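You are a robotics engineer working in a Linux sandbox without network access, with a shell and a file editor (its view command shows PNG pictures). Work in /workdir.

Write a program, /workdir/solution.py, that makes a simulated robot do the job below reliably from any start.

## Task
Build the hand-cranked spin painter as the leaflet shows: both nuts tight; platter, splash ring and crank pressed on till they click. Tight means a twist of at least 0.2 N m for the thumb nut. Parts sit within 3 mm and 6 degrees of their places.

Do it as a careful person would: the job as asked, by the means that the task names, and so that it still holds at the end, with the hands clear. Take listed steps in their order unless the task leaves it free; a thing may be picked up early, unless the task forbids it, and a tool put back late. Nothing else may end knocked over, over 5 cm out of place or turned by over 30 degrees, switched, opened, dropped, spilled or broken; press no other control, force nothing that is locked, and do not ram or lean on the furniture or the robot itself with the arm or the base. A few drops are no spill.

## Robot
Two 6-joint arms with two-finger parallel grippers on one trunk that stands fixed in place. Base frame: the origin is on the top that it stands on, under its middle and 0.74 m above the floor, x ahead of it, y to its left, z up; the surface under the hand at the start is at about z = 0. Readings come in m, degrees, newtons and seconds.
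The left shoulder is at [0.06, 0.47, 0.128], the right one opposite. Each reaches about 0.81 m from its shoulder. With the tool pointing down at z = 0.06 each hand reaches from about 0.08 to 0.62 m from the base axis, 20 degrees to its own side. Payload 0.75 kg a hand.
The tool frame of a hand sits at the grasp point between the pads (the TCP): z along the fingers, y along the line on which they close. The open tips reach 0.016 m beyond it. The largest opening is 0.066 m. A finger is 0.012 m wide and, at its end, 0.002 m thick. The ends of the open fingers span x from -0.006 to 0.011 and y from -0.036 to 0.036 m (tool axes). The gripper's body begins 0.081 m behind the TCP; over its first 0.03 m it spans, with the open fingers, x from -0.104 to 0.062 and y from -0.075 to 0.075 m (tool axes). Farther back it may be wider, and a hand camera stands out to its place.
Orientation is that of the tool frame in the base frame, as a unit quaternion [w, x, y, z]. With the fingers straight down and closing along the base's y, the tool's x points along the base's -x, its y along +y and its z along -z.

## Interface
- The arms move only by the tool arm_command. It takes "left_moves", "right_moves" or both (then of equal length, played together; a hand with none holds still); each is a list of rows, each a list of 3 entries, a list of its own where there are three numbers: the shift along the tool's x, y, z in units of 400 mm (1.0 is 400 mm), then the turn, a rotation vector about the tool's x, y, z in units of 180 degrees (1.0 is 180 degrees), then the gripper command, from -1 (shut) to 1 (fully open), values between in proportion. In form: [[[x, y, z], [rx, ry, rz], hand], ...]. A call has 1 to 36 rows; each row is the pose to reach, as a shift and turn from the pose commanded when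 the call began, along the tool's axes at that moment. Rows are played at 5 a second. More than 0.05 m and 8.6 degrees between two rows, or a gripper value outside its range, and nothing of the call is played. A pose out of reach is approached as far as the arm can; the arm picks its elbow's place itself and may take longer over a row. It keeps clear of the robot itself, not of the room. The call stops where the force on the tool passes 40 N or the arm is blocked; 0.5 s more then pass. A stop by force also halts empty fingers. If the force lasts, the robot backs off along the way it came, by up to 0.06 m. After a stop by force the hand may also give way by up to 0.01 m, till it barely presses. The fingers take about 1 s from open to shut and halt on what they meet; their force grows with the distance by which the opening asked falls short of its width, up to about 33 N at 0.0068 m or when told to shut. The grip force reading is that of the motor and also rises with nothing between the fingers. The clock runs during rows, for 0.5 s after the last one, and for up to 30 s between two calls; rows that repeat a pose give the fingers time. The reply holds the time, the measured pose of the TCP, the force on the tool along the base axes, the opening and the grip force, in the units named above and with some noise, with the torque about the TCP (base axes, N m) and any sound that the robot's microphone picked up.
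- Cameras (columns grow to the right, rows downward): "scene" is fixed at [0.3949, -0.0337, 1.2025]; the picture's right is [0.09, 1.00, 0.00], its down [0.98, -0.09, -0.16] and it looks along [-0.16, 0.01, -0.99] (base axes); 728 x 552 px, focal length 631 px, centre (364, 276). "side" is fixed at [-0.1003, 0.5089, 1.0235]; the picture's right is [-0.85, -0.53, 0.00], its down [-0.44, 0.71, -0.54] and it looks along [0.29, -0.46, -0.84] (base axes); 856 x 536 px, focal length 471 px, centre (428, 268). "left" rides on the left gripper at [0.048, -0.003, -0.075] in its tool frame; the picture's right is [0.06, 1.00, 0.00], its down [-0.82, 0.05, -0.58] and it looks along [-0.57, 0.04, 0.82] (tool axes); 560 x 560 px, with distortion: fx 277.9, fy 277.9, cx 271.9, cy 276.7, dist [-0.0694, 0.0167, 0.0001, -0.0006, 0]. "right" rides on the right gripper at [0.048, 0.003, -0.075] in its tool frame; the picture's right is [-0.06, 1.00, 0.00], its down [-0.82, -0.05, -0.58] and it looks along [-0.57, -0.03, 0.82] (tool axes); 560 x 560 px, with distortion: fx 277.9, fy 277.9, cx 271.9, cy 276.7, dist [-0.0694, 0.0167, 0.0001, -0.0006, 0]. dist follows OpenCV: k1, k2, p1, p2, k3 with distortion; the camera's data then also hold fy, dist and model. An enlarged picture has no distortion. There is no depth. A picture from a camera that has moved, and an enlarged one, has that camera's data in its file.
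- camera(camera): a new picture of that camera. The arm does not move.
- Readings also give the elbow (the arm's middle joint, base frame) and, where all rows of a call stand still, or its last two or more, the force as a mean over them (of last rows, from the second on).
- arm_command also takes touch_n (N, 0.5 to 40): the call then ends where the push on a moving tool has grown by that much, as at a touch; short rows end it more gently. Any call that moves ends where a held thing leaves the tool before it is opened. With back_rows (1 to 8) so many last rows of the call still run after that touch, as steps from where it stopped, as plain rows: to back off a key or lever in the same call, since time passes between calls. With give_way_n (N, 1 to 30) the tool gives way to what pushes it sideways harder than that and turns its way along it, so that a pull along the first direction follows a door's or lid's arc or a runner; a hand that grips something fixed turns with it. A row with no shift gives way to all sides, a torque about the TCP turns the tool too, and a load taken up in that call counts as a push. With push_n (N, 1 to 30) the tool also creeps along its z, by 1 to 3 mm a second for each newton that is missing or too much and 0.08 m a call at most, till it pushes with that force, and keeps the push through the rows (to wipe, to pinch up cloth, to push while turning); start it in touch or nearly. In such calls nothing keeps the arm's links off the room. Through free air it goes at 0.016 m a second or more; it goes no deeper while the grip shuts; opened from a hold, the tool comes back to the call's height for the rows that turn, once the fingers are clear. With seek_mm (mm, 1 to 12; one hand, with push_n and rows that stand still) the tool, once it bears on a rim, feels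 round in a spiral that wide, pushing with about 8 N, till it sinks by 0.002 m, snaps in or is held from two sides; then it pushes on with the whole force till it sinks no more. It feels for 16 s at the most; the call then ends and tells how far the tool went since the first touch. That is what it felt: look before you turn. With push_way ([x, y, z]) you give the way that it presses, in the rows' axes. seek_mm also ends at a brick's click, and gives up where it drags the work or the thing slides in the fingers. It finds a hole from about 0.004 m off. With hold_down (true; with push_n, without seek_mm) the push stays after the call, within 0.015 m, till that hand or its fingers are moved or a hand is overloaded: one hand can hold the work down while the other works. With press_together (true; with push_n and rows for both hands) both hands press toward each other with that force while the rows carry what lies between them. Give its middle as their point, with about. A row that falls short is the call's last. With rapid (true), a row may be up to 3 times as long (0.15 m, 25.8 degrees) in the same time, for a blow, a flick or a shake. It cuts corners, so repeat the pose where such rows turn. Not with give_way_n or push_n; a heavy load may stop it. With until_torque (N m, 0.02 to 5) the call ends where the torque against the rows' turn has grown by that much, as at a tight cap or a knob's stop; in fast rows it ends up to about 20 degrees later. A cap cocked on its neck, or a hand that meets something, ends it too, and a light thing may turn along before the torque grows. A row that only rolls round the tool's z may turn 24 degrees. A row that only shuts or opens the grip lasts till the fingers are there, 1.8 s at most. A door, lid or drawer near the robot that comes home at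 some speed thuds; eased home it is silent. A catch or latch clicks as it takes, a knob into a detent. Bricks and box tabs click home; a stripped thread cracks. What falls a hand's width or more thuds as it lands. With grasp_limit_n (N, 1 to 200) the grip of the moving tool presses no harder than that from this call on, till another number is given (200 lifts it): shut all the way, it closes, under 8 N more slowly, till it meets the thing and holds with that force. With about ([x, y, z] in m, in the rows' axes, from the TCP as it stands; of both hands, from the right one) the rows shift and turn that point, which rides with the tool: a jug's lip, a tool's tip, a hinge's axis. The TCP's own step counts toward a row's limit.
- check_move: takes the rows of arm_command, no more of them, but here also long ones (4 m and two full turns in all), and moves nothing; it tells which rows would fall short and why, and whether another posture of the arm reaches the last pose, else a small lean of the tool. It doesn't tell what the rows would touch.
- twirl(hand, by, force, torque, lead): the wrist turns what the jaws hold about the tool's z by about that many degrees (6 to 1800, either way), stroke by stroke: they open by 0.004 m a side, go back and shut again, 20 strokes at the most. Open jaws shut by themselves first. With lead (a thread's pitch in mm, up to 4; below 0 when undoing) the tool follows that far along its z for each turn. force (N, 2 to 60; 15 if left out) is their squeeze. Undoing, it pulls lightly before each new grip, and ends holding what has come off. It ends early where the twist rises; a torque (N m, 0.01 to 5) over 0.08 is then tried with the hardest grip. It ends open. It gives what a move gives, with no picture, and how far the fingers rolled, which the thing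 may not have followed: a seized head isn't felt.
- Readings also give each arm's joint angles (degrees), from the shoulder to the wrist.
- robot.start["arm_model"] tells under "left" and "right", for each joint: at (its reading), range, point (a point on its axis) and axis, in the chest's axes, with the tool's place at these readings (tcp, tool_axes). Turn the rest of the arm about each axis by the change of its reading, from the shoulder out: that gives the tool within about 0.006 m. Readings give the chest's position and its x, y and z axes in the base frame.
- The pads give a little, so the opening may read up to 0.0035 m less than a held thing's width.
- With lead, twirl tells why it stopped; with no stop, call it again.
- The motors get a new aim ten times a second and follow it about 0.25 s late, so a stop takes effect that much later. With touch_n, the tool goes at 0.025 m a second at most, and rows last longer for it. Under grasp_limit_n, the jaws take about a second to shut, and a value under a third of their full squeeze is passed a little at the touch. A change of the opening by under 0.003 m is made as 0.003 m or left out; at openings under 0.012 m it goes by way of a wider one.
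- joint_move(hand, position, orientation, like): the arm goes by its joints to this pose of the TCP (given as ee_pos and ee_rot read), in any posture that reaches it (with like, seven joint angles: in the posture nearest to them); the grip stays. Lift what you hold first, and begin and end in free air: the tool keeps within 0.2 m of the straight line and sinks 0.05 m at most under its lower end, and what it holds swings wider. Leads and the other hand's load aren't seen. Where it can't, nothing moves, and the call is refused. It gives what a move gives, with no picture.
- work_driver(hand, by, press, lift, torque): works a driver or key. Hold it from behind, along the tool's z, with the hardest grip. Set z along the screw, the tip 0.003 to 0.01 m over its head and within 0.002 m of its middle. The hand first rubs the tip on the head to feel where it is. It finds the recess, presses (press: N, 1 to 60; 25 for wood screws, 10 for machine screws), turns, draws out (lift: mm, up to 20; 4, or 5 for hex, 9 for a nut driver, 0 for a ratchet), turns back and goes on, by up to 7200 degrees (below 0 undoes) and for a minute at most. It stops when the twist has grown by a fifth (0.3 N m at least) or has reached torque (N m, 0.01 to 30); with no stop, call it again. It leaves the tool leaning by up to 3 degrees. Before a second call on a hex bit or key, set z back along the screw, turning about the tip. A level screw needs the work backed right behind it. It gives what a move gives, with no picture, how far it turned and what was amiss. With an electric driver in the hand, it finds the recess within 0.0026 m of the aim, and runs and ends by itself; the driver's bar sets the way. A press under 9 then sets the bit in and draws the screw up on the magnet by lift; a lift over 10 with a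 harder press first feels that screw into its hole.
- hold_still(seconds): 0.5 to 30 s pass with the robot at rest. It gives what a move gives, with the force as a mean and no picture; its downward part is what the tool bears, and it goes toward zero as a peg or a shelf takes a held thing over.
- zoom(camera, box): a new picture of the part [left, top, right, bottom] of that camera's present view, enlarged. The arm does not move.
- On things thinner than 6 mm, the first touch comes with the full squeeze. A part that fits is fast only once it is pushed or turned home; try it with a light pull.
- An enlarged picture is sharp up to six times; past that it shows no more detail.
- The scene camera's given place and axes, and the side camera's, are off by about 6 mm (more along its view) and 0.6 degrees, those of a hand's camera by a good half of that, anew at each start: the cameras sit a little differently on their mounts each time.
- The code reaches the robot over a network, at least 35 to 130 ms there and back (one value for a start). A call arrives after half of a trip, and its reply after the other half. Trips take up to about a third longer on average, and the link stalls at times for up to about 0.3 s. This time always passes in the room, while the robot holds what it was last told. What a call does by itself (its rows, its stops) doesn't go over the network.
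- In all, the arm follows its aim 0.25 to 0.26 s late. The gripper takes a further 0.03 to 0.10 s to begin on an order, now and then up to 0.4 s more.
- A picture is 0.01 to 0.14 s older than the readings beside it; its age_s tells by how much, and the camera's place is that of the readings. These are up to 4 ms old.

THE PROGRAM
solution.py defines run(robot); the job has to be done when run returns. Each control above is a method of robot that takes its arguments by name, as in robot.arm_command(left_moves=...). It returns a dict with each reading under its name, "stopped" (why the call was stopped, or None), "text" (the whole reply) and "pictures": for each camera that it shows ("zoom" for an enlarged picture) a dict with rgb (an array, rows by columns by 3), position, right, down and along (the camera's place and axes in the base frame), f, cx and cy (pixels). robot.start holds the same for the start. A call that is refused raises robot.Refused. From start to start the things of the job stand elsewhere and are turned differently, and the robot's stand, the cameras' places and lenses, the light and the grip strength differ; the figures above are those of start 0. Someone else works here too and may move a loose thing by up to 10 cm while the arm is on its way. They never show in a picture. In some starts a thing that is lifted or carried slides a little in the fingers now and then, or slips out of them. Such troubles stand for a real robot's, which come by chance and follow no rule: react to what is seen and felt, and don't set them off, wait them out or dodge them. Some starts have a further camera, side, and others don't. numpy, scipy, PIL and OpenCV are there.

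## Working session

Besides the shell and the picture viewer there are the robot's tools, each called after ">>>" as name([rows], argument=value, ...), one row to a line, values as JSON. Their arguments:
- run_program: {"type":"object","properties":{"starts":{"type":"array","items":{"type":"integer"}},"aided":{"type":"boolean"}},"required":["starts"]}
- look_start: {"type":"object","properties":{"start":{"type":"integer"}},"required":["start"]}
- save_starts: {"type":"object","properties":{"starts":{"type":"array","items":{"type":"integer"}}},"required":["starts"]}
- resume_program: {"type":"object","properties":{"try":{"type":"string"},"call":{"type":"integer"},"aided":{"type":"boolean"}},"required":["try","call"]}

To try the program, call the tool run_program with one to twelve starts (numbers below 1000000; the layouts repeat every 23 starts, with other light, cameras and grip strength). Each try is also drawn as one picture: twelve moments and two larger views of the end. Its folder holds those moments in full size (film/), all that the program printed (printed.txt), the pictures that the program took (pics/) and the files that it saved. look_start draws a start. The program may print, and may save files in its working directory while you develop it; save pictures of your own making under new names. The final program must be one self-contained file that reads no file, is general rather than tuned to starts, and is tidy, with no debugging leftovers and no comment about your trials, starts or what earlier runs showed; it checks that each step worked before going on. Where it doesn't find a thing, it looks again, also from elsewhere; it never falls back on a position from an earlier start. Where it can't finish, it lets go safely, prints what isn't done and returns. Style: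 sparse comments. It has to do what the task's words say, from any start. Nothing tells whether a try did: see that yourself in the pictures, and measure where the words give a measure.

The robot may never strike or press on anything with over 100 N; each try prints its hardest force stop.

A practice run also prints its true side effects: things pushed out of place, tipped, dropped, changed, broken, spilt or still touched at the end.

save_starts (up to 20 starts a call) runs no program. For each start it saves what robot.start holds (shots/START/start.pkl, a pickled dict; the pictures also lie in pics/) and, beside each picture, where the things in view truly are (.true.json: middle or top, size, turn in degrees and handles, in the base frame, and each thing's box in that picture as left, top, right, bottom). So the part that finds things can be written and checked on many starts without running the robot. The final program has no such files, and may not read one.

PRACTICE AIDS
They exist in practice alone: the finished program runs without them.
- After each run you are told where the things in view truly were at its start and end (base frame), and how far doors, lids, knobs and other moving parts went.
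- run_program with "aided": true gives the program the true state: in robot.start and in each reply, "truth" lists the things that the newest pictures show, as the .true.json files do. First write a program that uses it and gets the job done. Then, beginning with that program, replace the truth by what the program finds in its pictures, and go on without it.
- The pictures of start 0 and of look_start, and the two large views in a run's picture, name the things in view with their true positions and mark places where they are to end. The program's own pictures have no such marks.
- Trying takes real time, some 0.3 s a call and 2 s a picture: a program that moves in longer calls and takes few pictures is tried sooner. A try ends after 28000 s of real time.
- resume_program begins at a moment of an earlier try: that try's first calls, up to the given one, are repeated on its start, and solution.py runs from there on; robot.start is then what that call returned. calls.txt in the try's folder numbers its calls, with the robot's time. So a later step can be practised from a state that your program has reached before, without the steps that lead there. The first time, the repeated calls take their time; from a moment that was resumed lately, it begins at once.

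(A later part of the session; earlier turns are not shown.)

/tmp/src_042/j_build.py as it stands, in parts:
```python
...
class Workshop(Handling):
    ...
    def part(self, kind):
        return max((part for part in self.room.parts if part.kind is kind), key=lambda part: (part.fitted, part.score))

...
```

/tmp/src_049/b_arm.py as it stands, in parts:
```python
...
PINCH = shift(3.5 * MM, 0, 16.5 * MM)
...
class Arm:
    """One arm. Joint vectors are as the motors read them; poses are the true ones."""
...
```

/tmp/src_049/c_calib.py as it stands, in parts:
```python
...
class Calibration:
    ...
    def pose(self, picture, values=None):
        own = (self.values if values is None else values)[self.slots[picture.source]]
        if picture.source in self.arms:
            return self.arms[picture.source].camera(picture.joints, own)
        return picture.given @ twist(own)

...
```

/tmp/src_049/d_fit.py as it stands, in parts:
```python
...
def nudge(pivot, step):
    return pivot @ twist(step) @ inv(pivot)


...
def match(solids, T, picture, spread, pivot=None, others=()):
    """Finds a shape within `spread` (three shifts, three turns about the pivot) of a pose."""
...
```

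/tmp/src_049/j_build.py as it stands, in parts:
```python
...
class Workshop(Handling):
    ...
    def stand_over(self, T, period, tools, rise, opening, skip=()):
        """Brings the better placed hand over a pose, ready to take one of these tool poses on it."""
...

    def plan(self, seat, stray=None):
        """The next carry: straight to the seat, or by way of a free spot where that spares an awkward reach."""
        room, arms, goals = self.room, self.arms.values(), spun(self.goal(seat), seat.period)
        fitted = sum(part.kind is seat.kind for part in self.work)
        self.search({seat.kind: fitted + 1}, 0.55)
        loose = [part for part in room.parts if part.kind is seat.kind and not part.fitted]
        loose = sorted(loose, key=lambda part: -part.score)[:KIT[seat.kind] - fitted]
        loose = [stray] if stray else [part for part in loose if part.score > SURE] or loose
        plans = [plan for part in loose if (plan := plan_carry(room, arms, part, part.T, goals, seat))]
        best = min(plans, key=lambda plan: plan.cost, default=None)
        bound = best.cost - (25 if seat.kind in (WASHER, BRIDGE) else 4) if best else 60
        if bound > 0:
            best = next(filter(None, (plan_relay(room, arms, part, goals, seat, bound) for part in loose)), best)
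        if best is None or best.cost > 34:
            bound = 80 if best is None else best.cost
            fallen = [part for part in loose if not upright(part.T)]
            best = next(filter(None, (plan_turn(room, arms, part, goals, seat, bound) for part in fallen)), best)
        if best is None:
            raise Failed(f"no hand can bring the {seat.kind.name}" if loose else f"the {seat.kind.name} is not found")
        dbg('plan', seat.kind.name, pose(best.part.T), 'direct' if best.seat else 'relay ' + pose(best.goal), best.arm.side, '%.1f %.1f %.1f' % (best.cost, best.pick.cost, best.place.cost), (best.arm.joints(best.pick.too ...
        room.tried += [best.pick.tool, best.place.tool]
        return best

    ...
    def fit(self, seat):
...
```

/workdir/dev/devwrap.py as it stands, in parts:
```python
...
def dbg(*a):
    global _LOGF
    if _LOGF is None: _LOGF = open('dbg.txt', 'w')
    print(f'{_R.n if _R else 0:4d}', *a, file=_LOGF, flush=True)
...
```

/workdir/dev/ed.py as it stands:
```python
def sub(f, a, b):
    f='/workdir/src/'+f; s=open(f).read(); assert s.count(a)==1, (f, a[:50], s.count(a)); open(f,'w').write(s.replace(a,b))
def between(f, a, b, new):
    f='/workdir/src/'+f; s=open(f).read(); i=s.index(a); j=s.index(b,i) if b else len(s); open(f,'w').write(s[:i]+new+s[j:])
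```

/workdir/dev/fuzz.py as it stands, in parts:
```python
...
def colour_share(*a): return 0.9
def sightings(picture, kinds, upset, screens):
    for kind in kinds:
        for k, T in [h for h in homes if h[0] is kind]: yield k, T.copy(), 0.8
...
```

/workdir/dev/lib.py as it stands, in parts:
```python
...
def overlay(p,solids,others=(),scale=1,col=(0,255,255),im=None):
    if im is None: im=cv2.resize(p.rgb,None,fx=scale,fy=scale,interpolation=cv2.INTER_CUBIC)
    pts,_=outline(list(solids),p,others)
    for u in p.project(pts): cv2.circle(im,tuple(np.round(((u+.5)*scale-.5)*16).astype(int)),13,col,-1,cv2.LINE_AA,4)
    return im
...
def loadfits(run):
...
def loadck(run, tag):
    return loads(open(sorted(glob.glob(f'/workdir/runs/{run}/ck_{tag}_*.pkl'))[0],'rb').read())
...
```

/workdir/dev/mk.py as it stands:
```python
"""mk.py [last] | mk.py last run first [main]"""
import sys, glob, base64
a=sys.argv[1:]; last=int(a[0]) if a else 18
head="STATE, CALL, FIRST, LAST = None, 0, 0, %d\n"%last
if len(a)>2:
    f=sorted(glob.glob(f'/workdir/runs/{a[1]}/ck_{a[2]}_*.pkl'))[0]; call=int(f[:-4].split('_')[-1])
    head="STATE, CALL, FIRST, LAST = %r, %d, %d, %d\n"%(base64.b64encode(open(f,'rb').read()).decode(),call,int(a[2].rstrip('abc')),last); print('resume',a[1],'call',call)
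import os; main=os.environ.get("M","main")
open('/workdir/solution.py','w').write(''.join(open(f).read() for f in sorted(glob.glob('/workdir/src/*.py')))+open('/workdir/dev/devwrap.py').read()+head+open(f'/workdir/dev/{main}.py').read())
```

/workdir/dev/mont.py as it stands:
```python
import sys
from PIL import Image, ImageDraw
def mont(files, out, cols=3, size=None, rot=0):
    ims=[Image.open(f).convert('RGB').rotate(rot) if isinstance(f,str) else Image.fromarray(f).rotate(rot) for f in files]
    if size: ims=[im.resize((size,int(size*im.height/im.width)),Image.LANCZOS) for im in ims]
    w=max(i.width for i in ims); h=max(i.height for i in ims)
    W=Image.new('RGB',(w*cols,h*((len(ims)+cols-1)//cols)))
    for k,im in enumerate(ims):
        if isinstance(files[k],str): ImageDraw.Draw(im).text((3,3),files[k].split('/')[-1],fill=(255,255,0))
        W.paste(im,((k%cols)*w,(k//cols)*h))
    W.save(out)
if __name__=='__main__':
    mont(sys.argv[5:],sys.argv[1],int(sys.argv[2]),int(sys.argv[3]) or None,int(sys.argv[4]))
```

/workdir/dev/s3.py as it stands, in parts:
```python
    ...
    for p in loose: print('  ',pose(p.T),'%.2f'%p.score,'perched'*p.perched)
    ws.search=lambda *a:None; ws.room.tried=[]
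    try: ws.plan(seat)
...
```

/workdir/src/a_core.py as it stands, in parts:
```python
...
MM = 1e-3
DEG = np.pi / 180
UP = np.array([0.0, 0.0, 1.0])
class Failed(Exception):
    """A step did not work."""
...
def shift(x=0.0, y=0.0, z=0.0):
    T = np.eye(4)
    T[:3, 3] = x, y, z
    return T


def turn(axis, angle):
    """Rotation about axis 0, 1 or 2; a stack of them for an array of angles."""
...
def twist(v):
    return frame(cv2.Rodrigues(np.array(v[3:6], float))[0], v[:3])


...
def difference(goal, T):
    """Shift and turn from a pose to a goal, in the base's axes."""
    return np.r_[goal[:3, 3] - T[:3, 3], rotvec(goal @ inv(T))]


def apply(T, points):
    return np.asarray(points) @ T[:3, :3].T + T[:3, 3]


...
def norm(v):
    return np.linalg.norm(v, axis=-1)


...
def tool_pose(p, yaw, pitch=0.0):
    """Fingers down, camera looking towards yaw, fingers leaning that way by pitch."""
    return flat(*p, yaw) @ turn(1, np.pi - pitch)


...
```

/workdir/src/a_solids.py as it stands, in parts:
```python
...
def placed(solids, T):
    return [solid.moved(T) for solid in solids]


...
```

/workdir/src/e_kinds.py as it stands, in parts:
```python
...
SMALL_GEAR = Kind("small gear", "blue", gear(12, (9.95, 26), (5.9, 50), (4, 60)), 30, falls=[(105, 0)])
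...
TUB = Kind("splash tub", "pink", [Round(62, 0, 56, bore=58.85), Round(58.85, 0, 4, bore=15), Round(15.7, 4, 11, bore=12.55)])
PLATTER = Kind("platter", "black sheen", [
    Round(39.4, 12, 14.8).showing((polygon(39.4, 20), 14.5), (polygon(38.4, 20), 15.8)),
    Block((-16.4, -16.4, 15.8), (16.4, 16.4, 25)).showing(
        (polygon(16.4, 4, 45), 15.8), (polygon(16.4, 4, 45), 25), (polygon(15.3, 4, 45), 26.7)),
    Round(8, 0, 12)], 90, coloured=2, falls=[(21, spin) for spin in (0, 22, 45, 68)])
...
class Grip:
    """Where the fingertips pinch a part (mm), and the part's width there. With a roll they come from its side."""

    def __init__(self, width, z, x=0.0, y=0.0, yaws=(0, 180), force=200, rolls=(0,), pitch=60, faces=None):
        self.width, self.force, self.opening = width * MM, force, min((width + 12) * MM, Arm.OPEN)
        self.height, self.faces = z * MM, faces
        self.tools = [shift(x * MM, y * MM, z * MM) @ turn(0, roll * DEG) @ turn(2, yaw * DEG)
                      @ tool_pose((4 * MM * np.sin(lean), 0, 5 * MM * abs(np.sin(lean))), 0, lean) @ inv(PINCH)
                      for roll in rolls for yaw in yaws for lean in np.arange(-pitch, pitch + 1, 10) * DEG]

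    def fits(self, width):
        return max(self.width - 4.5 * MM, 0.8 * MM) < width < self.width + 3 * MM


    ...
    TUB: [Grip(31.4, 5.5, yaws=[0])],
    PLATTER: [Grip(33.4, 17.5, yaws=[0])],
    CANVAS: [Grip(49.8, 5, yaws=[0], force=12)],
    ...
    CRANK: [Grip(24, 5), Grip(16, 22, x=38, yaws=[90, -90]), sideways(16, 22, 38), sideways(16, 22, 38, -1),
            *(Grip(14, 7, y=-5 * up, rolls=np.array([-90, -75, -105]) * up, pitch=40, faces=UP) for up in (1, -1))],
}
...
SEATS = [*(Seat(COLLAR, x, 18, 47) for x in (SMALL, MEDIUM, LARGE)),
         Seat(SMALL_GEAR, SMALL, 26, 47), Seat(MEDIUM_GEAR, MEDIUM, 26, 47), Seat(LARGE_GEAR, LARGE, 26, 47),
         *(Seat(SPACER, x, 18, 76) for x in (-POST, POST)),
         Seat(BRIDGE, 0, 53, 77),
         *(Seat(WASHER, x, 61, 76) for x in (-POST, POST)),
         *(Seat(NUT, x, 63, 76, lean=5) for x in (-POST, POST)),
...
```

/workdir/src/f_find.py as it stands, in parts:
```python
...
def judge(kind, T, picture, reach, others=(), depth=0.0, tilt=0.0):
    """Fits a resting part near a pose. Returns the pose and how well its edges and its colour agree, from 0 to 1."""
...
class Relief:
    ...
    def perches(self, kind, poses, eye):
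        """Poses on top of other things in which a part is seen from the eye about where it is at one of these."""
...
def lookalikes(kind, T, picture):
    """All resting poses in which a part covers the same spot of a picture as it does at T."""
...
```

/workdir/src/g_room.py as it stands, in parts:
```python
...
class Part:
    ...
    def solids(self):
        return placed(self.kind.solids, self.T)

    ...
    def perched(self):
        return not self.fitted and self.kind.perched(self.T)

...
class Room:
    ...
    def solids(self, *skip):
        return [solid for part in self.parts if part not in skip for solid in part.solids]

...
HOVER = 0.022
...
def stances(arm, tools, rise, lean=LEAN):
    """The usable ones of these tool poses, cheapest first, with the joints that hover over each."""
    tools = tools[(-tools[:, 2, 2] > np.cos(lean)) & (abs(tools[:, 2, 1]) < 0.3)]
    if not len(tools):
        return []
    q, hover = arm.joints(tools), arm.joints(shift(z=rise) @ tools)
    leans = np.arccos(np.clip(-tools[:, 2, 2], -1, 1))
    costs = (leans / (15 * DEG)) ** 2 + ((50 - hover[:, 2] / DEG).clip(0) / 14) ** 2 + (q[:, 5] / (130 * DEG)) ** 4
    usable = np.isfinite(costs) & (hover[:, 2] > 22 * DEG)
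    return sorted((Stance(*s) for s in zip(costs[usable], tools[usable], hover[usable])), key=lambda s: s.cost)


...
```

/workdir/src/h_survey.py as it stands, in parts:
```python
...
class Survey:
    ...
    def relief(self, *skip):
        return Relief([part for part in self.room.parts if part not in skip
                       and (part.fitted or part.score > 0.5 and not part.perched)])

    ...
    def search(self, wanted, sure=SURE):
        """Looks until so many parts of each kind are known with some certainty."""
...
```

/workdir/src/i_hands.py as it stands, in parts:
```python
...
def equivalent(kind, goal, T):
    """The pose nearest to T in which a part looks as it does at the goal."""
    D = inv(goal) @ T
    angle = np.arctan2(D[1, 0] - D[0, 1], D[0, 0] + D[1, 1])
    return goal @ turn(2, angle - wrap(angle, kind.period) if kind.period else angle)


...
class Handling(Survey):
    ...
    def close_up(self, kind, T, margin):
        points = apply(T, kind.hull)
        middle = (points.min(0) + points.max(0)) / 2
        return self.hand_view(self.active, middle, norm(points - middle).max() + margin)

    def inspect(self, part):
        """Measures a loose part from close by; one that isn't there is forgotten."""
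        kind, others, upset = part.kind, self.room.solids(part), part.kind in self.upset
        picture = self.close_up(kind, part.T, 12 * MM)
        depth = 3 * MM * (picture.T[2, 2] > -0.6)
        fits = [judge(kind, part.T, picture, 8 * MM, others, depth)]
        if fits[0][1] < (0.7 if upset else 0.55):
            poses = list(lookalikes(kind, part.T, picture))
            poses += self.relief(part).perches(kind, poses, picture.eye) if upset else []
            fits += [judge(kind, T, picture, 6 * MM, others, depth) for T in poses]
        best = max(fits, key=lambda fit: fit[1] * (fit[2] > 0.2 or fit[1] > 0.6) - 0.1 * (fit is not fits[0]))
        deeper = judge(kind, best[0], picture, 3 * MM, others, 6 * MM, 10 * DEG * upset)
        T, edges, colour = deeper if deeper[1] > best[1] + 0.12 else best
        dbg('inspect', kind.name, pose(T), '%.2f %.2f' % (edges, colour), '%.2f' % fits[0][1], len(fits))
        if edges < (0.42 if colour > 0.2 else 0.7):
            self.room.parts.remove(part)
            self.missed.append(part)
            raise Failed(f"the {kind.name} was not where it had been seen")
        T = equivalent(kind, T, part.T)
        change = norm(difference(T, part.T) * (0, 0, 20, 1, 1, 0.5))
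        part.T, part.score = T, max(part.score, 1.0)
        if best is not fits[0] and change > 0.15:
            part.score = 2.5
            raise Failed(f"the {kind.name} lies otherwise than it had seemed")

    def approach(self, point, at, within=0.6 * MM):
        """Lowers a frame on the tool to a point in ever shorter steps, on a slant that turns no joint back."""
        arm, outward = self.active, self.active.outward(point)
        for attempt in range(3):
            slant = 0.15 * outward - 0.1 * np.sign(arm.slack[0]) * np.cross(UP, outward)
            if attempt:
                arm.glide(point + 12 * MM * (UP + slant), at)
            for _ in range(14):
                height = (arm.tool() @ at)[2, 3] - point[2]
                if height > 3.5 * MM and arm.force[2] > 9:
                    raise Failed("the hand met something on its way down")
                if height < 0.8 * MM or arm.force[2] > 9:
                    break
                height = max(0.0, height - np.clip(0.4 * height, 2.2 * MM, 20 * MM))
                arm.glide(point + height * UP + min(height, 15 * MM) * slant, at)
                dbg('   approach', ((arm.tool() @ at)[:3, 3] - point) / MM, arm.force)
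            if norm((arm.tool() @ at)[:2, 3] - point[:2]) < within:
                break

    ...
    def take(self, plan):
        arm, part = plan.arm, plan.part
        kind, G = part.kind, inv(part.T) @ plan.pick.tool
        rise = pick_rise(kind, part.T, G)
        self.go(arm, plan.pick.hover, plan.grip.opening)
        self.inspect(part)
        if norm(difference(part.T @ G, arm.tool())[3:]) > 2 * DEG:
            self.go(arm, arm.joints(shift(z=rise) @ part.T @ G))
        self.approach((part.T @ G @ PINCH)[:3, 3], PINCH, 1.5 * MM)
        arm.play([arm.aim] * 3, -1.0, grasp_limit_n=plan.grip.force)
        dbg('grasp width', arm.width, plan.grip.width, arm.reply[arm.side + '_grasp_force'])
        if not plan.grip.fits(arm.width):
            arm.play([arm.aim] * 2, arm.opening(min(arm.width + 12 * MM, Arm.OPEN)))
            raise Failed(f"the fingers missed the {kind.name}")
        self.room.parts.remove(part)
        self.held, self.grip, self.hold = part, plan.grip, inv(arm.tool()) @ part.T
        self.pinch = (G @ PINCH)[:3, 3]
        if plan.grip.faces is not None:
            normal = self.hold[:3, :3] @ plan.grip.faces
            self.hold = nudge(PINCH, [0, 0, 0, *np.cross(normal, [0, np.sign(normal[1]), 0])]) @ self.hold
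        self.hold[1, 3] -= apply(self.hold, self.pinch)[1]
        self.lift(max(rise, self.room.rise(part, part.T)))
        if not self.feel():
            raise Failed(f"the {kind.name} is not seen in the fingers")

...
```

View /workdir/v/f.png

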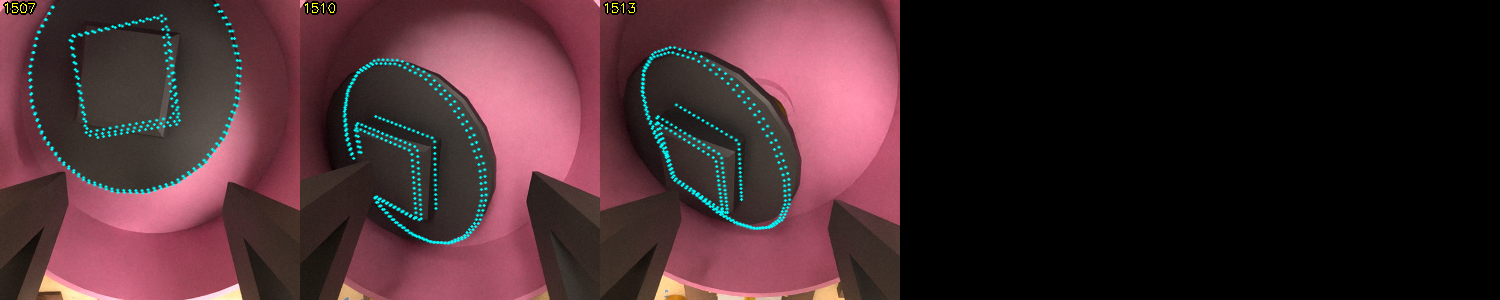

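```bash
cd /workdir/dev; cat > /tmp/t1.py <<'E'
import sys; sys.path.insert(0,'/workdir/dev')
from lib import *
run='049_start47'; ws=loadck(run,'14'); fits=loadfits(run)
pics=[[f for f in fits if f['picture'].call==c][0]['picture'] for c in (1507,1510,1513)]
del fits
ws.room.parts=[p for p in ws.room.parts if p.kind is not PLATTER]
others=ws.room.solids(); rng=np.random.default_rng(0); ims=[]
print([ (p.kind.name,pose(p.T)) for p in ws.room.parts if p.kind in (TUB,SMALL_GEAR)])
for p in pics:
    out=[]; t=time.time()
    for k in range(40):
        T=shift(0.285,0.094,0.068)@twist([0,0,0,*rng.normal(size=2)*0.3,0])@turn(2,rng.random()*1.6)
        for _ in range(2):
            T,s=match(PLATTER.solids,T,p,[6*MM,6*MM,6*MM,0.2,0.2,0.4],T@shift(z=0.015),others)
        out.append((s,T))
    out.sort(key=lambda x:-x[0]); print(time.time()-t)
    for s,T in out[:4]: print('%.2f'%s,pose(T),T[:3,2])
    sc=400/p.rgb.shape[1]; ims.append(overlay(p,placed(PLATTER.solids,out[0][1]),(),sc,im=cv2.resize(p.rgb,None,fx=sc,fy=sc)))
mont(ims,'/workdir/v/f.png',3)
E
python /tmp/t1.py
```

```text
[('small gear', '[299.3 102.7 26.0 | -78.1 tilt 0.0]'), ('splash tub', '[299.2 103.3 61.0 | -89.0 tilt 0.0]')]
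14.340625524520874
0.62 [283.9 94.9 71.1 | 88.6 tilt 23.1] [-0.35 -0.17  0.92]
0.55 [284.9 94.3 69.2 | 87.1 tilt 22.4] [-0.37 -0.1   0.92]
0.54 [284.2 94.7 70.6 | -6.0 tilt 22.4] [-0.36 -0.12  0.92]
0.53 [283.4 94.5 70.6 | -4.2 tilt 18.9] [-0.3  -0.12  0.95]
15.12764835357666
0.57 [284.5 95.9 71.8 | -6.2 tilt 22.1] [-0.33 -0.18  0.93]
0.55 [283.7 95.5 69.6 | 88.2 tilt 23.2] [-0.35 -0.18  0.92]
0.54 [283.2 95.2 69.4 | -6.1 tilt 21.8] [-0.33 -0.17  0.93]
0.47 [284.0 94.9 70.3 | -4.3 tilt 21.2] [-0.34 -0.12  0.93]
14.994040489196777
0.42 [284.5 93.9 67.9 | -4.8 tilt 23.3] [-0.38 -0.12  0.92]
0.40 [283.1 93.4 69.1 | -5.0 tilt 18.3] [-0.29 -0.13  0.95]
0.40 [284.2 96.6 72.8 | -5.0 tilt 22.4] [-0.36 -0.11  0.92]
0.37 [284.3 96.8 71.7 | 53.6 tilt 22.9] [-0.36 -0.14  0.92]
```

View /workdir/v/f.png

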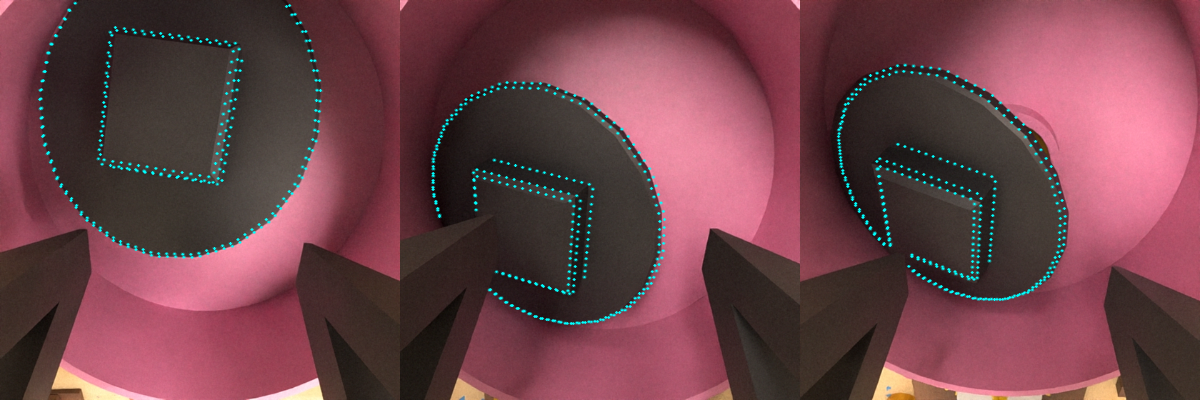

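```bash
cd /workdir; cat > /tmp/t2.py <<'E'
import re,glob,numpy as np
rows=[]
for f in sorted(glob.glob('/workdir/runs/04[5-9]*/dbg.txt')):
    seat=None
    for l in open(f):
        if '==== seat' in l: seat=l.split('seat')[1].split('real')[0].strip()
        m=re.search(r'approach \[(.*?)\] \[(.*?)\]',l)
        if m:
            p=np.array(m[1].split(),float); F=np.array(m[2].split(),float); rows.append((f.split('/')[-2],l.split()[0],seat,p[2],F[2]))
h=np.array([r[3] for r in rows]); F=np.array([r[4] for r in rows]); print(len(rows))
print(np.percentile(F[h>3.5],[1,10,50,90,99,99.9]), np.percentile(F[h<3.5],[1,10,50,90,95,99,99.9]))
import collections
print(collections.Counter(r[2] for r in rows if 0.8<r[3]<3.5 and r[4]>4.5))
for r in rows:
    if 0.8<r[3]<3.5 and r[4]>4.5: print(r)
E
python /tmp/t2.py | head -60
```

```text
8490
[-2.5    -0.6     1.1     2.3     3.1     8.9875] [-2.566  -0.6     0.8     2.1     2.5     3.      7.0664]
Counter({'9 washer': 4, '2 axle collar': 2, '7 long spacer': 2})
('049_start33', '347', '2 axle collar', np.float64(1.35), np.float64(5.3))
('049_start33', '348', '2 axle collar', np.float64(0.97), np.float64(5.9))
('049_start49', '600', '7 long spacer', np.float64(1.1), np.float64(7.0))
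('049_start49', '601', '7 long spacer', np.float64(1.0), np.float64(13.9))
('049_start49', '807', '9 washer', np.float64(1.75), np.float64(5.8))
('049_start49', '808', '9 washer', np.float64(1.77), np.float64(7.4))
('049_start49', '809', '9 washer', np.float64(1.77), np.float64(7.5))
('049_start49', '810', '9 washer', np.float64(1.75), np.float64(10.9))
```

```bash
cd /workdir/dev; cat > /tmp/p.py <<'E'
from ed import *
sub('g_room.py','(abs(tools[:, 2, 1]) < 0.3)','(abs(tools[:, 2, 1]) < 0.45)')
sub('i_hands.py','if height < 0.8 * MM or arm.force[2] > 9:','if height < 0.8 * MM or height < 3.5 * MM and arm.force[2] > 5:')
between('i_hands.py','    def inspect(self, part):','    def approach(','''    def forget(self, part):
        self.room.parts.remove(part)
        self.missed.append(part)

    def inspect(self, part):
        """Measures a loose part from close by; one that isn't there is forgotten."""
        kind, others, upset = part.kind, self.room.solids(part), part.kind in self.upset
        picture = self.close_up(kind, part.T, 12 * MM)
        depth = 3 * MM * (picture.T[2, 2] > -0.6)
        fits = [judge(kind, part.T, picture, 8 * MM, others, depth)]
        if fits[0][1] < (0.7 if upset else 0.55):
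            poses = list(lookalikes(kind, part.T, picture))
            poses += self.relief(part).perches(kind, poses, picture.eye) if upset else []
            fits += [judge(kind, T, picture, 6 * MM, others, depth) for T in poses]
        best = max(fits, key=lambda fit: fit[1] * (fit[2] > 0.2 or fit[1] > 0.6) - 0.1 * (fit is not fits[0]))
        deeper = judge(kind, best[0], picture, 3 * MM, others, 6 * MM, 10 * DEG * upset)
        for jolt in self.room.dice.normal(size=(30, 6)) * (2 * MM, 2 * MM, 2 * MM, 8 * DEG, 8 * DEG, 20 * DEG):
            if upset and kind.perched(deeper[0]) and deeper[1] < 0.65:
                T = nudge(deeper[0] @ shift(*kind.middle), jolt) @ deeper[0]
                deeper = max(deeper, judge(kind, T, picture, 5 * MM, others), key=lambda fit: fit[1])
        T, edges, colour = deeper if deeper[1] > best[1] + (0.0 if kind.perched(best[0]) else 0.12) else best
        dbg('inspect', kind.name, pose(T), '%.2f %.2f' % (edges, colour), '%.2f' % fits[0][1], len(fits))
        if edges < (0.42 if colour > 0.2 else 0.7):
            self.forget(part)
            raise Failed(f"the {kind.name} was not where it had been seen")
        T = equivalent(kind, T, part.T)
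        change = norm(difference(T, part.T) * (0, 0, 20, 1, 1, 0.5))
        part.T, part.score = T, max(part.score, 1.0)
        if change > 0.2:
            part.score = 2.5
            raise Failed(f"the {kind.name} lies otherwise than it had seemed")

''')
sub('i_hands.py','''Arm.OPEN)))
            raise Failed(f"the fingers missed''','''Arm.OPEN)))
            self.forget(part)
            raise Failed(f"the fingers missed''')
sub('j_build.py','''        if best is None:
            raise Failed(f"no hand can bring the {seat.kind.name}" if loose else f"the {seat.kind.name} is not found")
''','''        if best is None and loose:
            self.examine(loose[0])
        if best is None:
            raise Failed(f"no hand can bring the {seat.kind.name}" if loose else f"the {seat.kind.name} is not found")
''')
sub('j_build.py','''    def plan(self, seat, stray=None):''','''    def examine(self, part):
        """Takes a close look at a part that seems to lie so that no hand can take it."""
        points = apply(part.T, part.kind.hull)
        over = shift(*points.mean(0)[:2], points[:, 2].max() + HOVER)
        self.stand_over(over, 0, [tool_pose((0, 0, 0), 0, lean * DEG) @ inv(PINCH) for lean in (0, 20, 40)], HOVER, Arm.OPEN)
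        self.inspect(part)

    def plan(self, seat, stray=None):''')
E
PYTHONPATH=.:$PYTHONPATH python /tmp/p.py; sed -i 's/ws.search=lambda \*a:None;/ws.search=ws.examine=lambda *a:None;/' s3.py; time python s3.py dabcef
```

```text
== d platter 11 23 s
   [289.0 97.4 73.4 | 93.0 tilt 40.2] 1.22 perched
   [130.9 116.4 17.2 | 63.2 tilt 1.7] 0.57 perched
   [297.7 189.1 52.5 | 89.8 tilt 2.8] 0.43 perched
no hand can bring the platter
inspect platter [284.9 94.3 69.1 | -5.4 tilt 22.2] 0.55 0.94 0.28 86
    the platter lies otherwise than it had seemed
inspect platter [284.9 95.9 73.1 | 86.8 tilt 21.3] 0.46 0.86 0.38 77
    the platter lies otherwise than it had seemed
inspect platter [284.0 95.4 70.4 | 88.6 tilt 22.3] 0.51 0.83 0.34 80
    the platter lies otherwise than it had seemed
== a medium gear 11 9 s
   [245.4 -38.9 16.5 | 5.1 tilt 0.6] 1.34 perched
plan medium gear [245.4 -38.9 16.5 | 5.1 tilt 0.6] direct right 0.1 0.0 0.1 [ 68.  29.  84.  -2.  67. -12.] [62. 33. 75. -2. 72. -2.]
== b medium gear 16 17 s
   [400.9 -177.1 7.5 | -8.5 tilt 14.5] 1.28 perched
plan medium gear [400.9 -177.1 7.5 | -8.5 tilt 14.5] direct right 2.3 1.8 0.5 [  49.   30.   85.  -18.   71. -115.] [ 80.  44.  56.  -8.  87. -28.]
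inspect medium gear [401.0 -177.5 8.2 | -8.7 tilt 15.2] 0.76 0.74 0.76 1
inspect medium gear [400.8 -177.4 8.3 | -8.7 tilt 15.1] 0.77 1.00 0.77 1
inspect medium gear [401.3 -177.2 8.0 | -8.8 tilt 15.2] 0.80 0.70 0.80 1
== c large gear 16 17 s
   [324.2 -150.6 16.4 | -4.7 tilt 18.6] 0.78 perched
plan large gear [324.2 -150.6 16.4 | -4.7 tilt 18.6] direct right 0.8 0.3 0.5 [ 48.  15. 107.   3.  52. -30.] [65. 36. 70.  1. 84. 21.]
inspect large gear [324.1 -150.8 16.6 | -4.6 tilt 18.7] 0.76 0.84 0.76 1
== e bridge plate 11 12 s
   [391.1 25.8 12.0 | -76.4 tilt 0.0] 1.14 
plan bridge plate [391.1 25.8 12.0 | -76.4 tilt 0.0] direct left 1.1 1.1 0.0 [-53.  47.  54.  -3.  77.  21.] [-60.  31.  75.  -3.  72.  28.]
inspect bridge plate [388.7 25.4 15.6 | -75.8 tilt 4.8] 0.91 0.94 0.56 66
inspect bridge plate [388.2 25.6 15.5 | -75.8 tilt 4.4] 0.88 1.00 0.67 66
== f thumb nut 14 18 s
   [224.6 -129.0 0.0 | -7.5 tilt 0.0] 1.23 
plan thumb nut [224.6 -129.0 0.0 | -7.5 tilt 0.0] direct right 1.6 0.0 1.6 [ 64.  16. 112.   1.  53.  16.] [ 56.  20.  91.   1.  69. -30.]
inspect thumb nut [226.1 -129.7 12.6 | 169.9 tilt 180.0] 0.66 0.50 0.49 20
    the thumb nut lies otherwise than it had seemed
inspect thumb nut [225.4 -130.2 12.5 | -159.6 tilt 180.0] 0.70 0.62 0.52 20
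    the thumb nut lies otherwise than it had seemed
inspect thumb nut [225.1 -130.9 12.2 | 170.3 tilt 180.0] 0.67 0.42 0.47 20
    the thumb nut lies otherwise than it had seemed
inspect thumb nut [225.9 -129.5 12.3 | -159.8 tilt 180.0] 0.71 0.50 0.39 20
    the thumb nut lies otherwise than it had seemed
real	3m38.050s
user	5m19.205s
sys	0m2.121s
```

View /workdir/v/f.png

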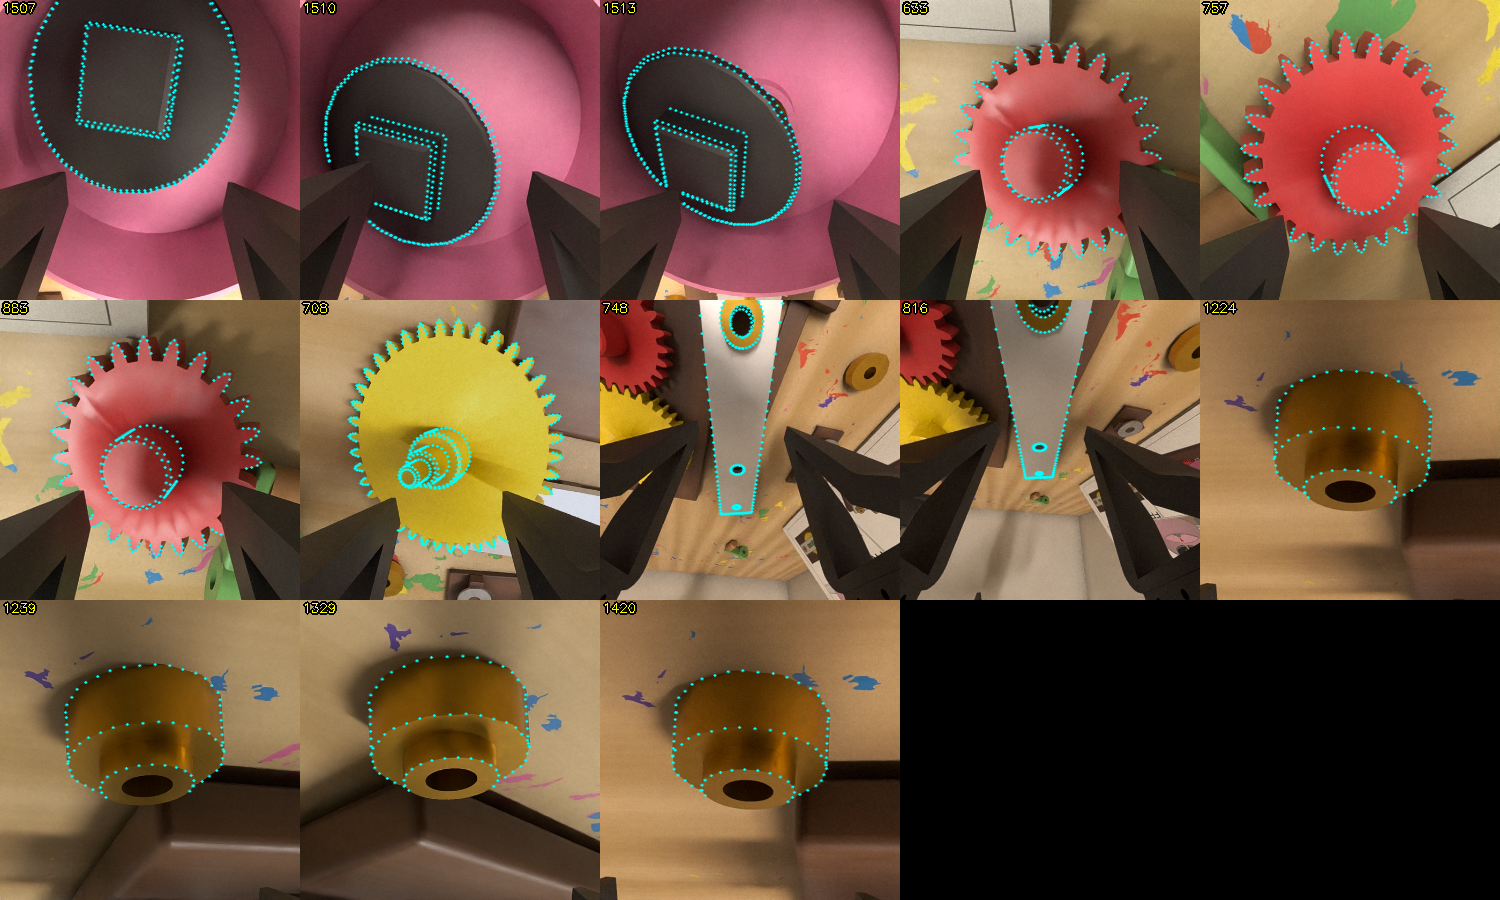

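```bash
cd /workdir/dev; cat > /tmp/t3.py <<'E'
import sys; sys.path.insert(0,'/workdir/dev')
from lib import *
ws=loadck('049_start47','14'); seat=SEATS[14]
ws.room.parts=[p for p in ws.room.parts if p.kind is not PLATTER]
ws.search=ws.examine=lambda *a:None
for bearing in range(0,360,45):
    n=np.array([np.cos(bearing*DEG),np.sin(bearing*DEG),0])
    for spin in (0,30,45):
        T=shift(*(np.array([0.2992,0.1033,0.070])+0.0173*n))@twist([0,0,0,*np.cross(UP,n)*23*DEG])@turn(2,spin*DEG)
        part=Part(PLATTER,T,2.5); ws.room.parts.append(part); ws.room.tried=[]
        print(bearing,spin,end=' ')
        try: ws.plan(seat)
        except Failed as e: print(e)
        ws.room.parts.remove(part)
E
time python /tmp/t3.py | cut -c1-150; python names.py
```

```text
0 0 plan platter [316.5 103.3 70.0 | 0.0 tilt 23.0] relay [290.0 300.0 0.0 | -30.0 tilt 0.0] left 3.1 1.4 1.8 [-52.  22.  83.  -6.  75. -54.] [-38. -1
0 30 no hand can bring the platter
0 45 no hand can bring the platter
45 0 no hand can bring the platter
45 30 plan platter [311.4 115.5 70.0 | 28.8 tilt 23.0] relay [290.0 300.0 -0.0 | 0.0 tilt 0.0] left 9.6 2.5 7.1 [-62.  14.  98.  17.  63.  75.] [-24. 
45 45 plan platter [311.4 115.5 70.0 | 45.0 tilt 23.0] relay [290.0 300.0 0.0 | -45.0 tilt 0.0] left 3.4 1.6 1.8 [-52.  17.  92.  -6.  70.  81.] [-37.
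90 0 plan platter [299.2 120.6 70.0 | -0.0 tilt 23.0] relay [290.0 300.0 0.0 | -45.0 tilt 0.0] left 3.3 1.5 1.8 [-54.  13.  97.  -5.  66.  34.] [-37. 
90 30 no hand can bring the platter
90 45 no hand can bring the platter
135 0 no hand can bring the platter
135 30 plan platter [287.0 115.5 70.0 | 31.1 tilt 23.0] relay [290.0 300.0 -0.0 | 0.0 tilt 0.0] left 9.5 2.4 7.1 [-60.  26.  79.   2.  92.  -5.] [-24.
135 45 plan platter [287.0 115.5 70.0 | 45.0 tilt 23.0] relay [290.0 300.0 0.0 | -45.0 tilt 0.0] left 3.3 1.5 1.8 [-57.  12.  99.  -2.  65. -15.] [-37
180 0 plan platter [281.9 103.3 70.0 | 0.0 tilt 23.0] relay [290.0 300.0 0.0 | -45.0 tilt 0.0] left 3.3 1.5 1.8 [-60.  15.  95.  -0.  68. -64.] [-37. 
180 30 no hand can bring the platter
180 45 no hand can bring the platter
225 0 no hand can bring the platter
225 30 plan platter [287.0 91.1 70.0 | 28.8 tilt 23.0] relay [290.0 300.0 -0.0 | 0.0 tilt 0.0] left 9.7 2.6 7.1 [-51.  24.  83. -20.  80. -82.] [-24. 
225 45 plan platter [287.0 91.1 70.0 | 45.0 tilt 23.0] relay [290.0 300.0 0.0 | -30.0 tilt 0.0] left 3.2 1.4 1.8 [-61.  20.  87.  -0.  73.  70.] [-38.
270 0 plan platter [299.2 86.0 70.0 | -0.0 tilt 23.0] relay [290.0 300.0 0.0 | -30.0 tilt 0.0] left 3.1 1.3 1.8 [-59.  24.  80.  -1.  77.  28.] [-38. 
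270 30 no hand can bring the platter
270 45 no hand can bring the platter
315 0 no hand can bring the platter
315 30 plan platter [311.4 91.1 70.0 | 31.1 tilt 23.0] relay [125.0 -75.0 0.0 | -105.0 tilt 0.0] left 9.5 2.4 7.2 [-52.  12. 100. -12.  50.   8.] [-76
315 45 plan platter [311.4 91.1 70.0 | 45.0 tilt 23.0] relay [290.0 300.0 0.0 | -30.0 tilt 0.0] left 3.1 1.3 1.8 [-55.  25.  78.  -4.  78. -13.] [-38.
undefined set()
attrs set()
unused {'persistent_id', 'run', 'loads', 'persistent_load'}
real	2m52.453s
user	2m51.743s
sys	0m0.150s
```

```bash
cd /workdir/dev; cat > /tmp/p.py <<'E'
from ed import *
sub('e_kinds.py','''    """Where the fingertips pinch a part (mm), and the part's width there. With a roll they come from its side."""''',
'''    """Where the fingertips pinch a part (mm), and the part's width there.

    With a roll they come from its side. With `squares`, closing them turns the part's faces onto the pads.
    """''')
sub('e_kinds.py','pitch=60, faces=None):','pitch=60, squares=False):')
sub('e_kinds.py','self.height, self.faces = z * MM, faces','self.height, self.squares = z * MM, squares')
sub('e_kinds.py','pitch=40, faces=UP)','pitch=40, squares=True)')
sub('e_kinds.py','PLATTER: [Grip(33.4, 17.5, yaws=[0])],','PLATTER: [Grip(33.4, 17.5, yaws=[0]), Grip(33.4, 17.5, yaws=[0], rolls=[-17, 17], pitch=30, squares=True)],')
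sub('i_hands.py','''        if plan.grip.faces is not None:
            normal = self.hold[:3, :3] @ plan.grip.faces
''','''        if plan.grip.squares:
            normal = self.hold[:3, abs(self.hold[1, :3]).argmax()]
''')
E
PYTHONPATH=.:$PYTHONPATH python /tmp/p.py; sed -i 's/range(0,360,45)/(0,90,225)/; s/(0,30,45)/(0,15,30,45)/' /tmp/t3.py; time python /tmp/t3.py | cut -c1-130
```

```text
0 0 plan platter [316.5 103.3 70.0 | 0.0 tilt 23.0] relay [290.0 300.0 0.0 | -30.0 tilt 0.0] left 3.1 1.4 1.8 [-52.  22.  83.  -6.
0 15 plan platter [316.5 103.3 70.0 | 16.2 tilt 23.0] relay [290.0 300.0 0.0 | -15.0 tilt 0.0] left 5.2 2.2 3.0 [-50.  15.  95.  -
0 30 plan platter [316.5 103.3 70.0 | 32.1 tilt 23.0] relay [290.0 300.0 0.0 | -15.0 tilt 0.0] left 5.3 2.3 3.0 [-53.  17.  91.  -
0 45 plan platter [316.5 103.3 70.0 | 47.4 tilt 23.0] relay [290.0 300.0 0.0 | -120.0 tilt 0.0] left 8.2 3.0 5.2 [-60.  23.  83.  
90 0 plan platter [299.2 120.6 70.0 | -0.0 tilt 23.0] relay [290.0 300.0 0.0 | -45.0 tilt 0.0] left 3.3 1.5 1.8 [-54.  13.  97.  -
90 15 plan platter [299.2 120.6 70.0 | 13.9 tilt 23.0] relay [290.0 300.0 0.0 | -120.0 tilt 0.0] left 4.8 1.8 3.0 [-59.  12. 100. 
90 30 plan platter [299.2 120.6 70.0 | 28.0 tilt 23.0] relay [290.0 300.0 0.0 | -120.0 tilt 0.0] left 5.2 2.2 3.0 [-57.  15.  95. 
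90 45 plan platter [299.2 120.6 70.0 | 42.6 tilt 23.0] relay [290.0 300.0 0.0 | -120.0 tilt 0.0] left 8.1 3.0 5.2 [-53.  24.  81. 
225 0 plan platter [287.0 91.1 70.0 | -2.4 tilt 23.0] relay [290.0 300.0 0.0 | -30.0 tilt 0.0] left 8.1 2.9 5.2 [-56.  12. 100. -1
225 15 plan platter [287.0 91.1 70.0 | 12.9 tilt 23.0] relay [290.0 300.0 0.0 | -0.0 tilt 0.0] left 4.7 1.6 3.0 [-58.  16.  93.  -
225 30 plan platter [287.0 91.1 70.0 | 28.8 tilt 23.0] relay [290.0 300.0 0.0 | -60.0 tilt 0.0] left 4.9 1.9 3.0 [-61.  12.  99.  
225 45 plan platter [287.0 91.1 70.0 | 45.0 tilt 23.0] relay [290.0 300.0 0.0 | -30.0 tilt 0.0] left 3.2 1.4 1.8 [-61.  20.  87.  
real	0m13.113s
user	0m13.344s
sys	0m0.056s
```

```bash
cd /workdir/dev; sed -i 's/def sightings(picture, kinds, upset, screens):/def sightings(picture, kinds, upset, screens, relief):/' fuzz.py; (timeout 500 python fuzz.py 047_start26 0 1 0.02 2>&1 | cut -c1-200 | tail -60) & (timeout 500 python fuzz.py 049_start34 0 2 0.04 2>&1 | cut -c1-200 | tail -60 > /tmp/f2.txt) ; wait; echo; cat /tmp/f2.txt
```

```text
seat 0 37 1
seat 1 38 2
TROUBLE the axle collar has left the fingers  ['fit', 'bring', 'enter', 'feel']
axle collar: the axle collar has left the fingers
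seat 2 47 3
seat 3 36 4
seat 4 36 4
TROUBLE the hand met something on its way down  ['fit', 'bring', 'take', 'take', 'approach']
large gear: the hand met something on its way down
seat 5 63 6
seat 6 67 8
TROUBLE the place of the long spacer is not seen  ['fit', 'bring', 'sight']
long spacer: the place of the long spacer is not seen
seat 7 67 9
TROUBLE the hand met something on its way down  ['fit', 'bring', 'take', 'take', 'approach']
bridge plate: the hand met something on its way down
seat 8 61 11
TROUBLE the hand met something on its way down  ['fit', 'bring', 'take', 'take', 'approach']
washer: the hand met something on its way down
seat 9 64 14
seat 10 33 15
TROUBLE the hand met something on its way down  ['fit', 'screw', 'regrip', 'approach']
thumb nut: the hand met something on its way down
seat 11 107 16
TROUBLE the thumb nut is not seen on its post  ['fit', 'screw', 'regrip']
thumb nut: the thumb nut is not seen on its post
seat 12 97 18
seat 13 35 19
seat 14 38 20
seat 15 34 20
seat 16 48 21
seat 17 62 23

TROUBLE the hand met something on its way down  ['fit', 'bring', 'take', 'take', 'approach']
axle collar: the hand met something on its way down
seat 0 59 1
TROUBLE the hand met something on its way down  ['fit', 'bring', 'take', 'take', 'approach']
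axle collar: the hand met something on its way down
seat 1 59 3
TROUBLE the hand met something on its way down  ['fit', 'bring', 'take', 'take', 'approach']
axle collar: the hand met something on its way down
TROUBLE the hand met something on its way down  ['fit', 'bring', 'enter', 'approach']
axle collar: the hand met something on its way down
seat 2 68 5
TROUBLE the hand met something on its way down  ['fit', 'bring', 'enter', 'approach']
small gear: the hand met something on its way down
TROUBLE the hand met something on its way down  ['regroup', 'free_hand', 'set_down', 'approach']
small gear: the hand met something on its way down
seat 3 53 9
TROUBLE the place of the medium gear is not seen  ['fit', 'bring', 'sight']
medium gear: the place of the medium gear is not seen
seat 4 52 10
TROUBLE the large gear has left the fingers  ['fit', 'bring', 'enter', 'feel']
large gear: the large gear has left the fingers
seat 5 43 12
TROUBLE the long spacer has left the fingers  ['fit', 'bring', 'enter', 'feel']
long spacer: the long spacer has left the fingers
seat 6 63 14
TROUBLE the long spacer has left the fingers  ['fit', 'bring', 'enter', 'feel']
long spacer: the long spacer has left the fingers
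seat 7 41 15
TROUBLE the hand met something on its way down  ['fit', 'bring', 'take', 'take', 'approach']
bridge plate: the hand met something on its way down
seat 8 62 17
seat 9 30 18
TROUBLE the hand met something on its way down  ['fit', 'bring', 'take', 'take', 'approach']
washer: the hand met something on its way down
TROUBLE the washer has left the fingers  ['fit', 'bring', 'enter', 'feel']
washer: the washer has left the fingers
seat 10 57 22
TROUBLE the arm did not get where it was sent  ['fit', 'bring', 'take', 'take', 'go']
thumb nut: the arm did not get where it was sent
TROUBLE the thumb nut has left the fingers  ['fit', 'bring', 'enter', 'feel']
thumb nut: the thumb nut has left the fingers
seat 11 83 24
TROUBLE the thumb nut has left the fingers  ['fit', 'bring', 'set_down', 'carry', 'feel']
thumb nut: the thumb nut has left the fingers
TROUBLE the hand met something on its way down  ['fit', 'bring', 'take', 'take', 'approach']
thumb nut: the hand met something on its way down
TROUBLE the hand met something on its way down  ['fit', 'bring', 'set_down', 'approach']
thumb nut: the hand met something on its way down
seat 12 221 39
seat 13 35 39
seat 14 36 40
seat 15 33 41
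seat 16 47 42
TROUBLE the crank is not on its seat  ['fit']
crank: the crank is not on its seat
seat 17 117 46
```

```bash
cd /workdir/dev; M=main python mk.py; tail -22 ../solution.py | head -5; rm -rf /tmp/src_050; cp -r ../src /tmp/src_050; df -h /workdir | tail -1
```

```text
    return out
STATE, CALL, FIRST, LAST = None, 0, 0, 18

def run(robot):
    robot = Recorder(robot); t = time.time(); k = -1
/dev/vda        252G  8.9G   73G  11% /
```

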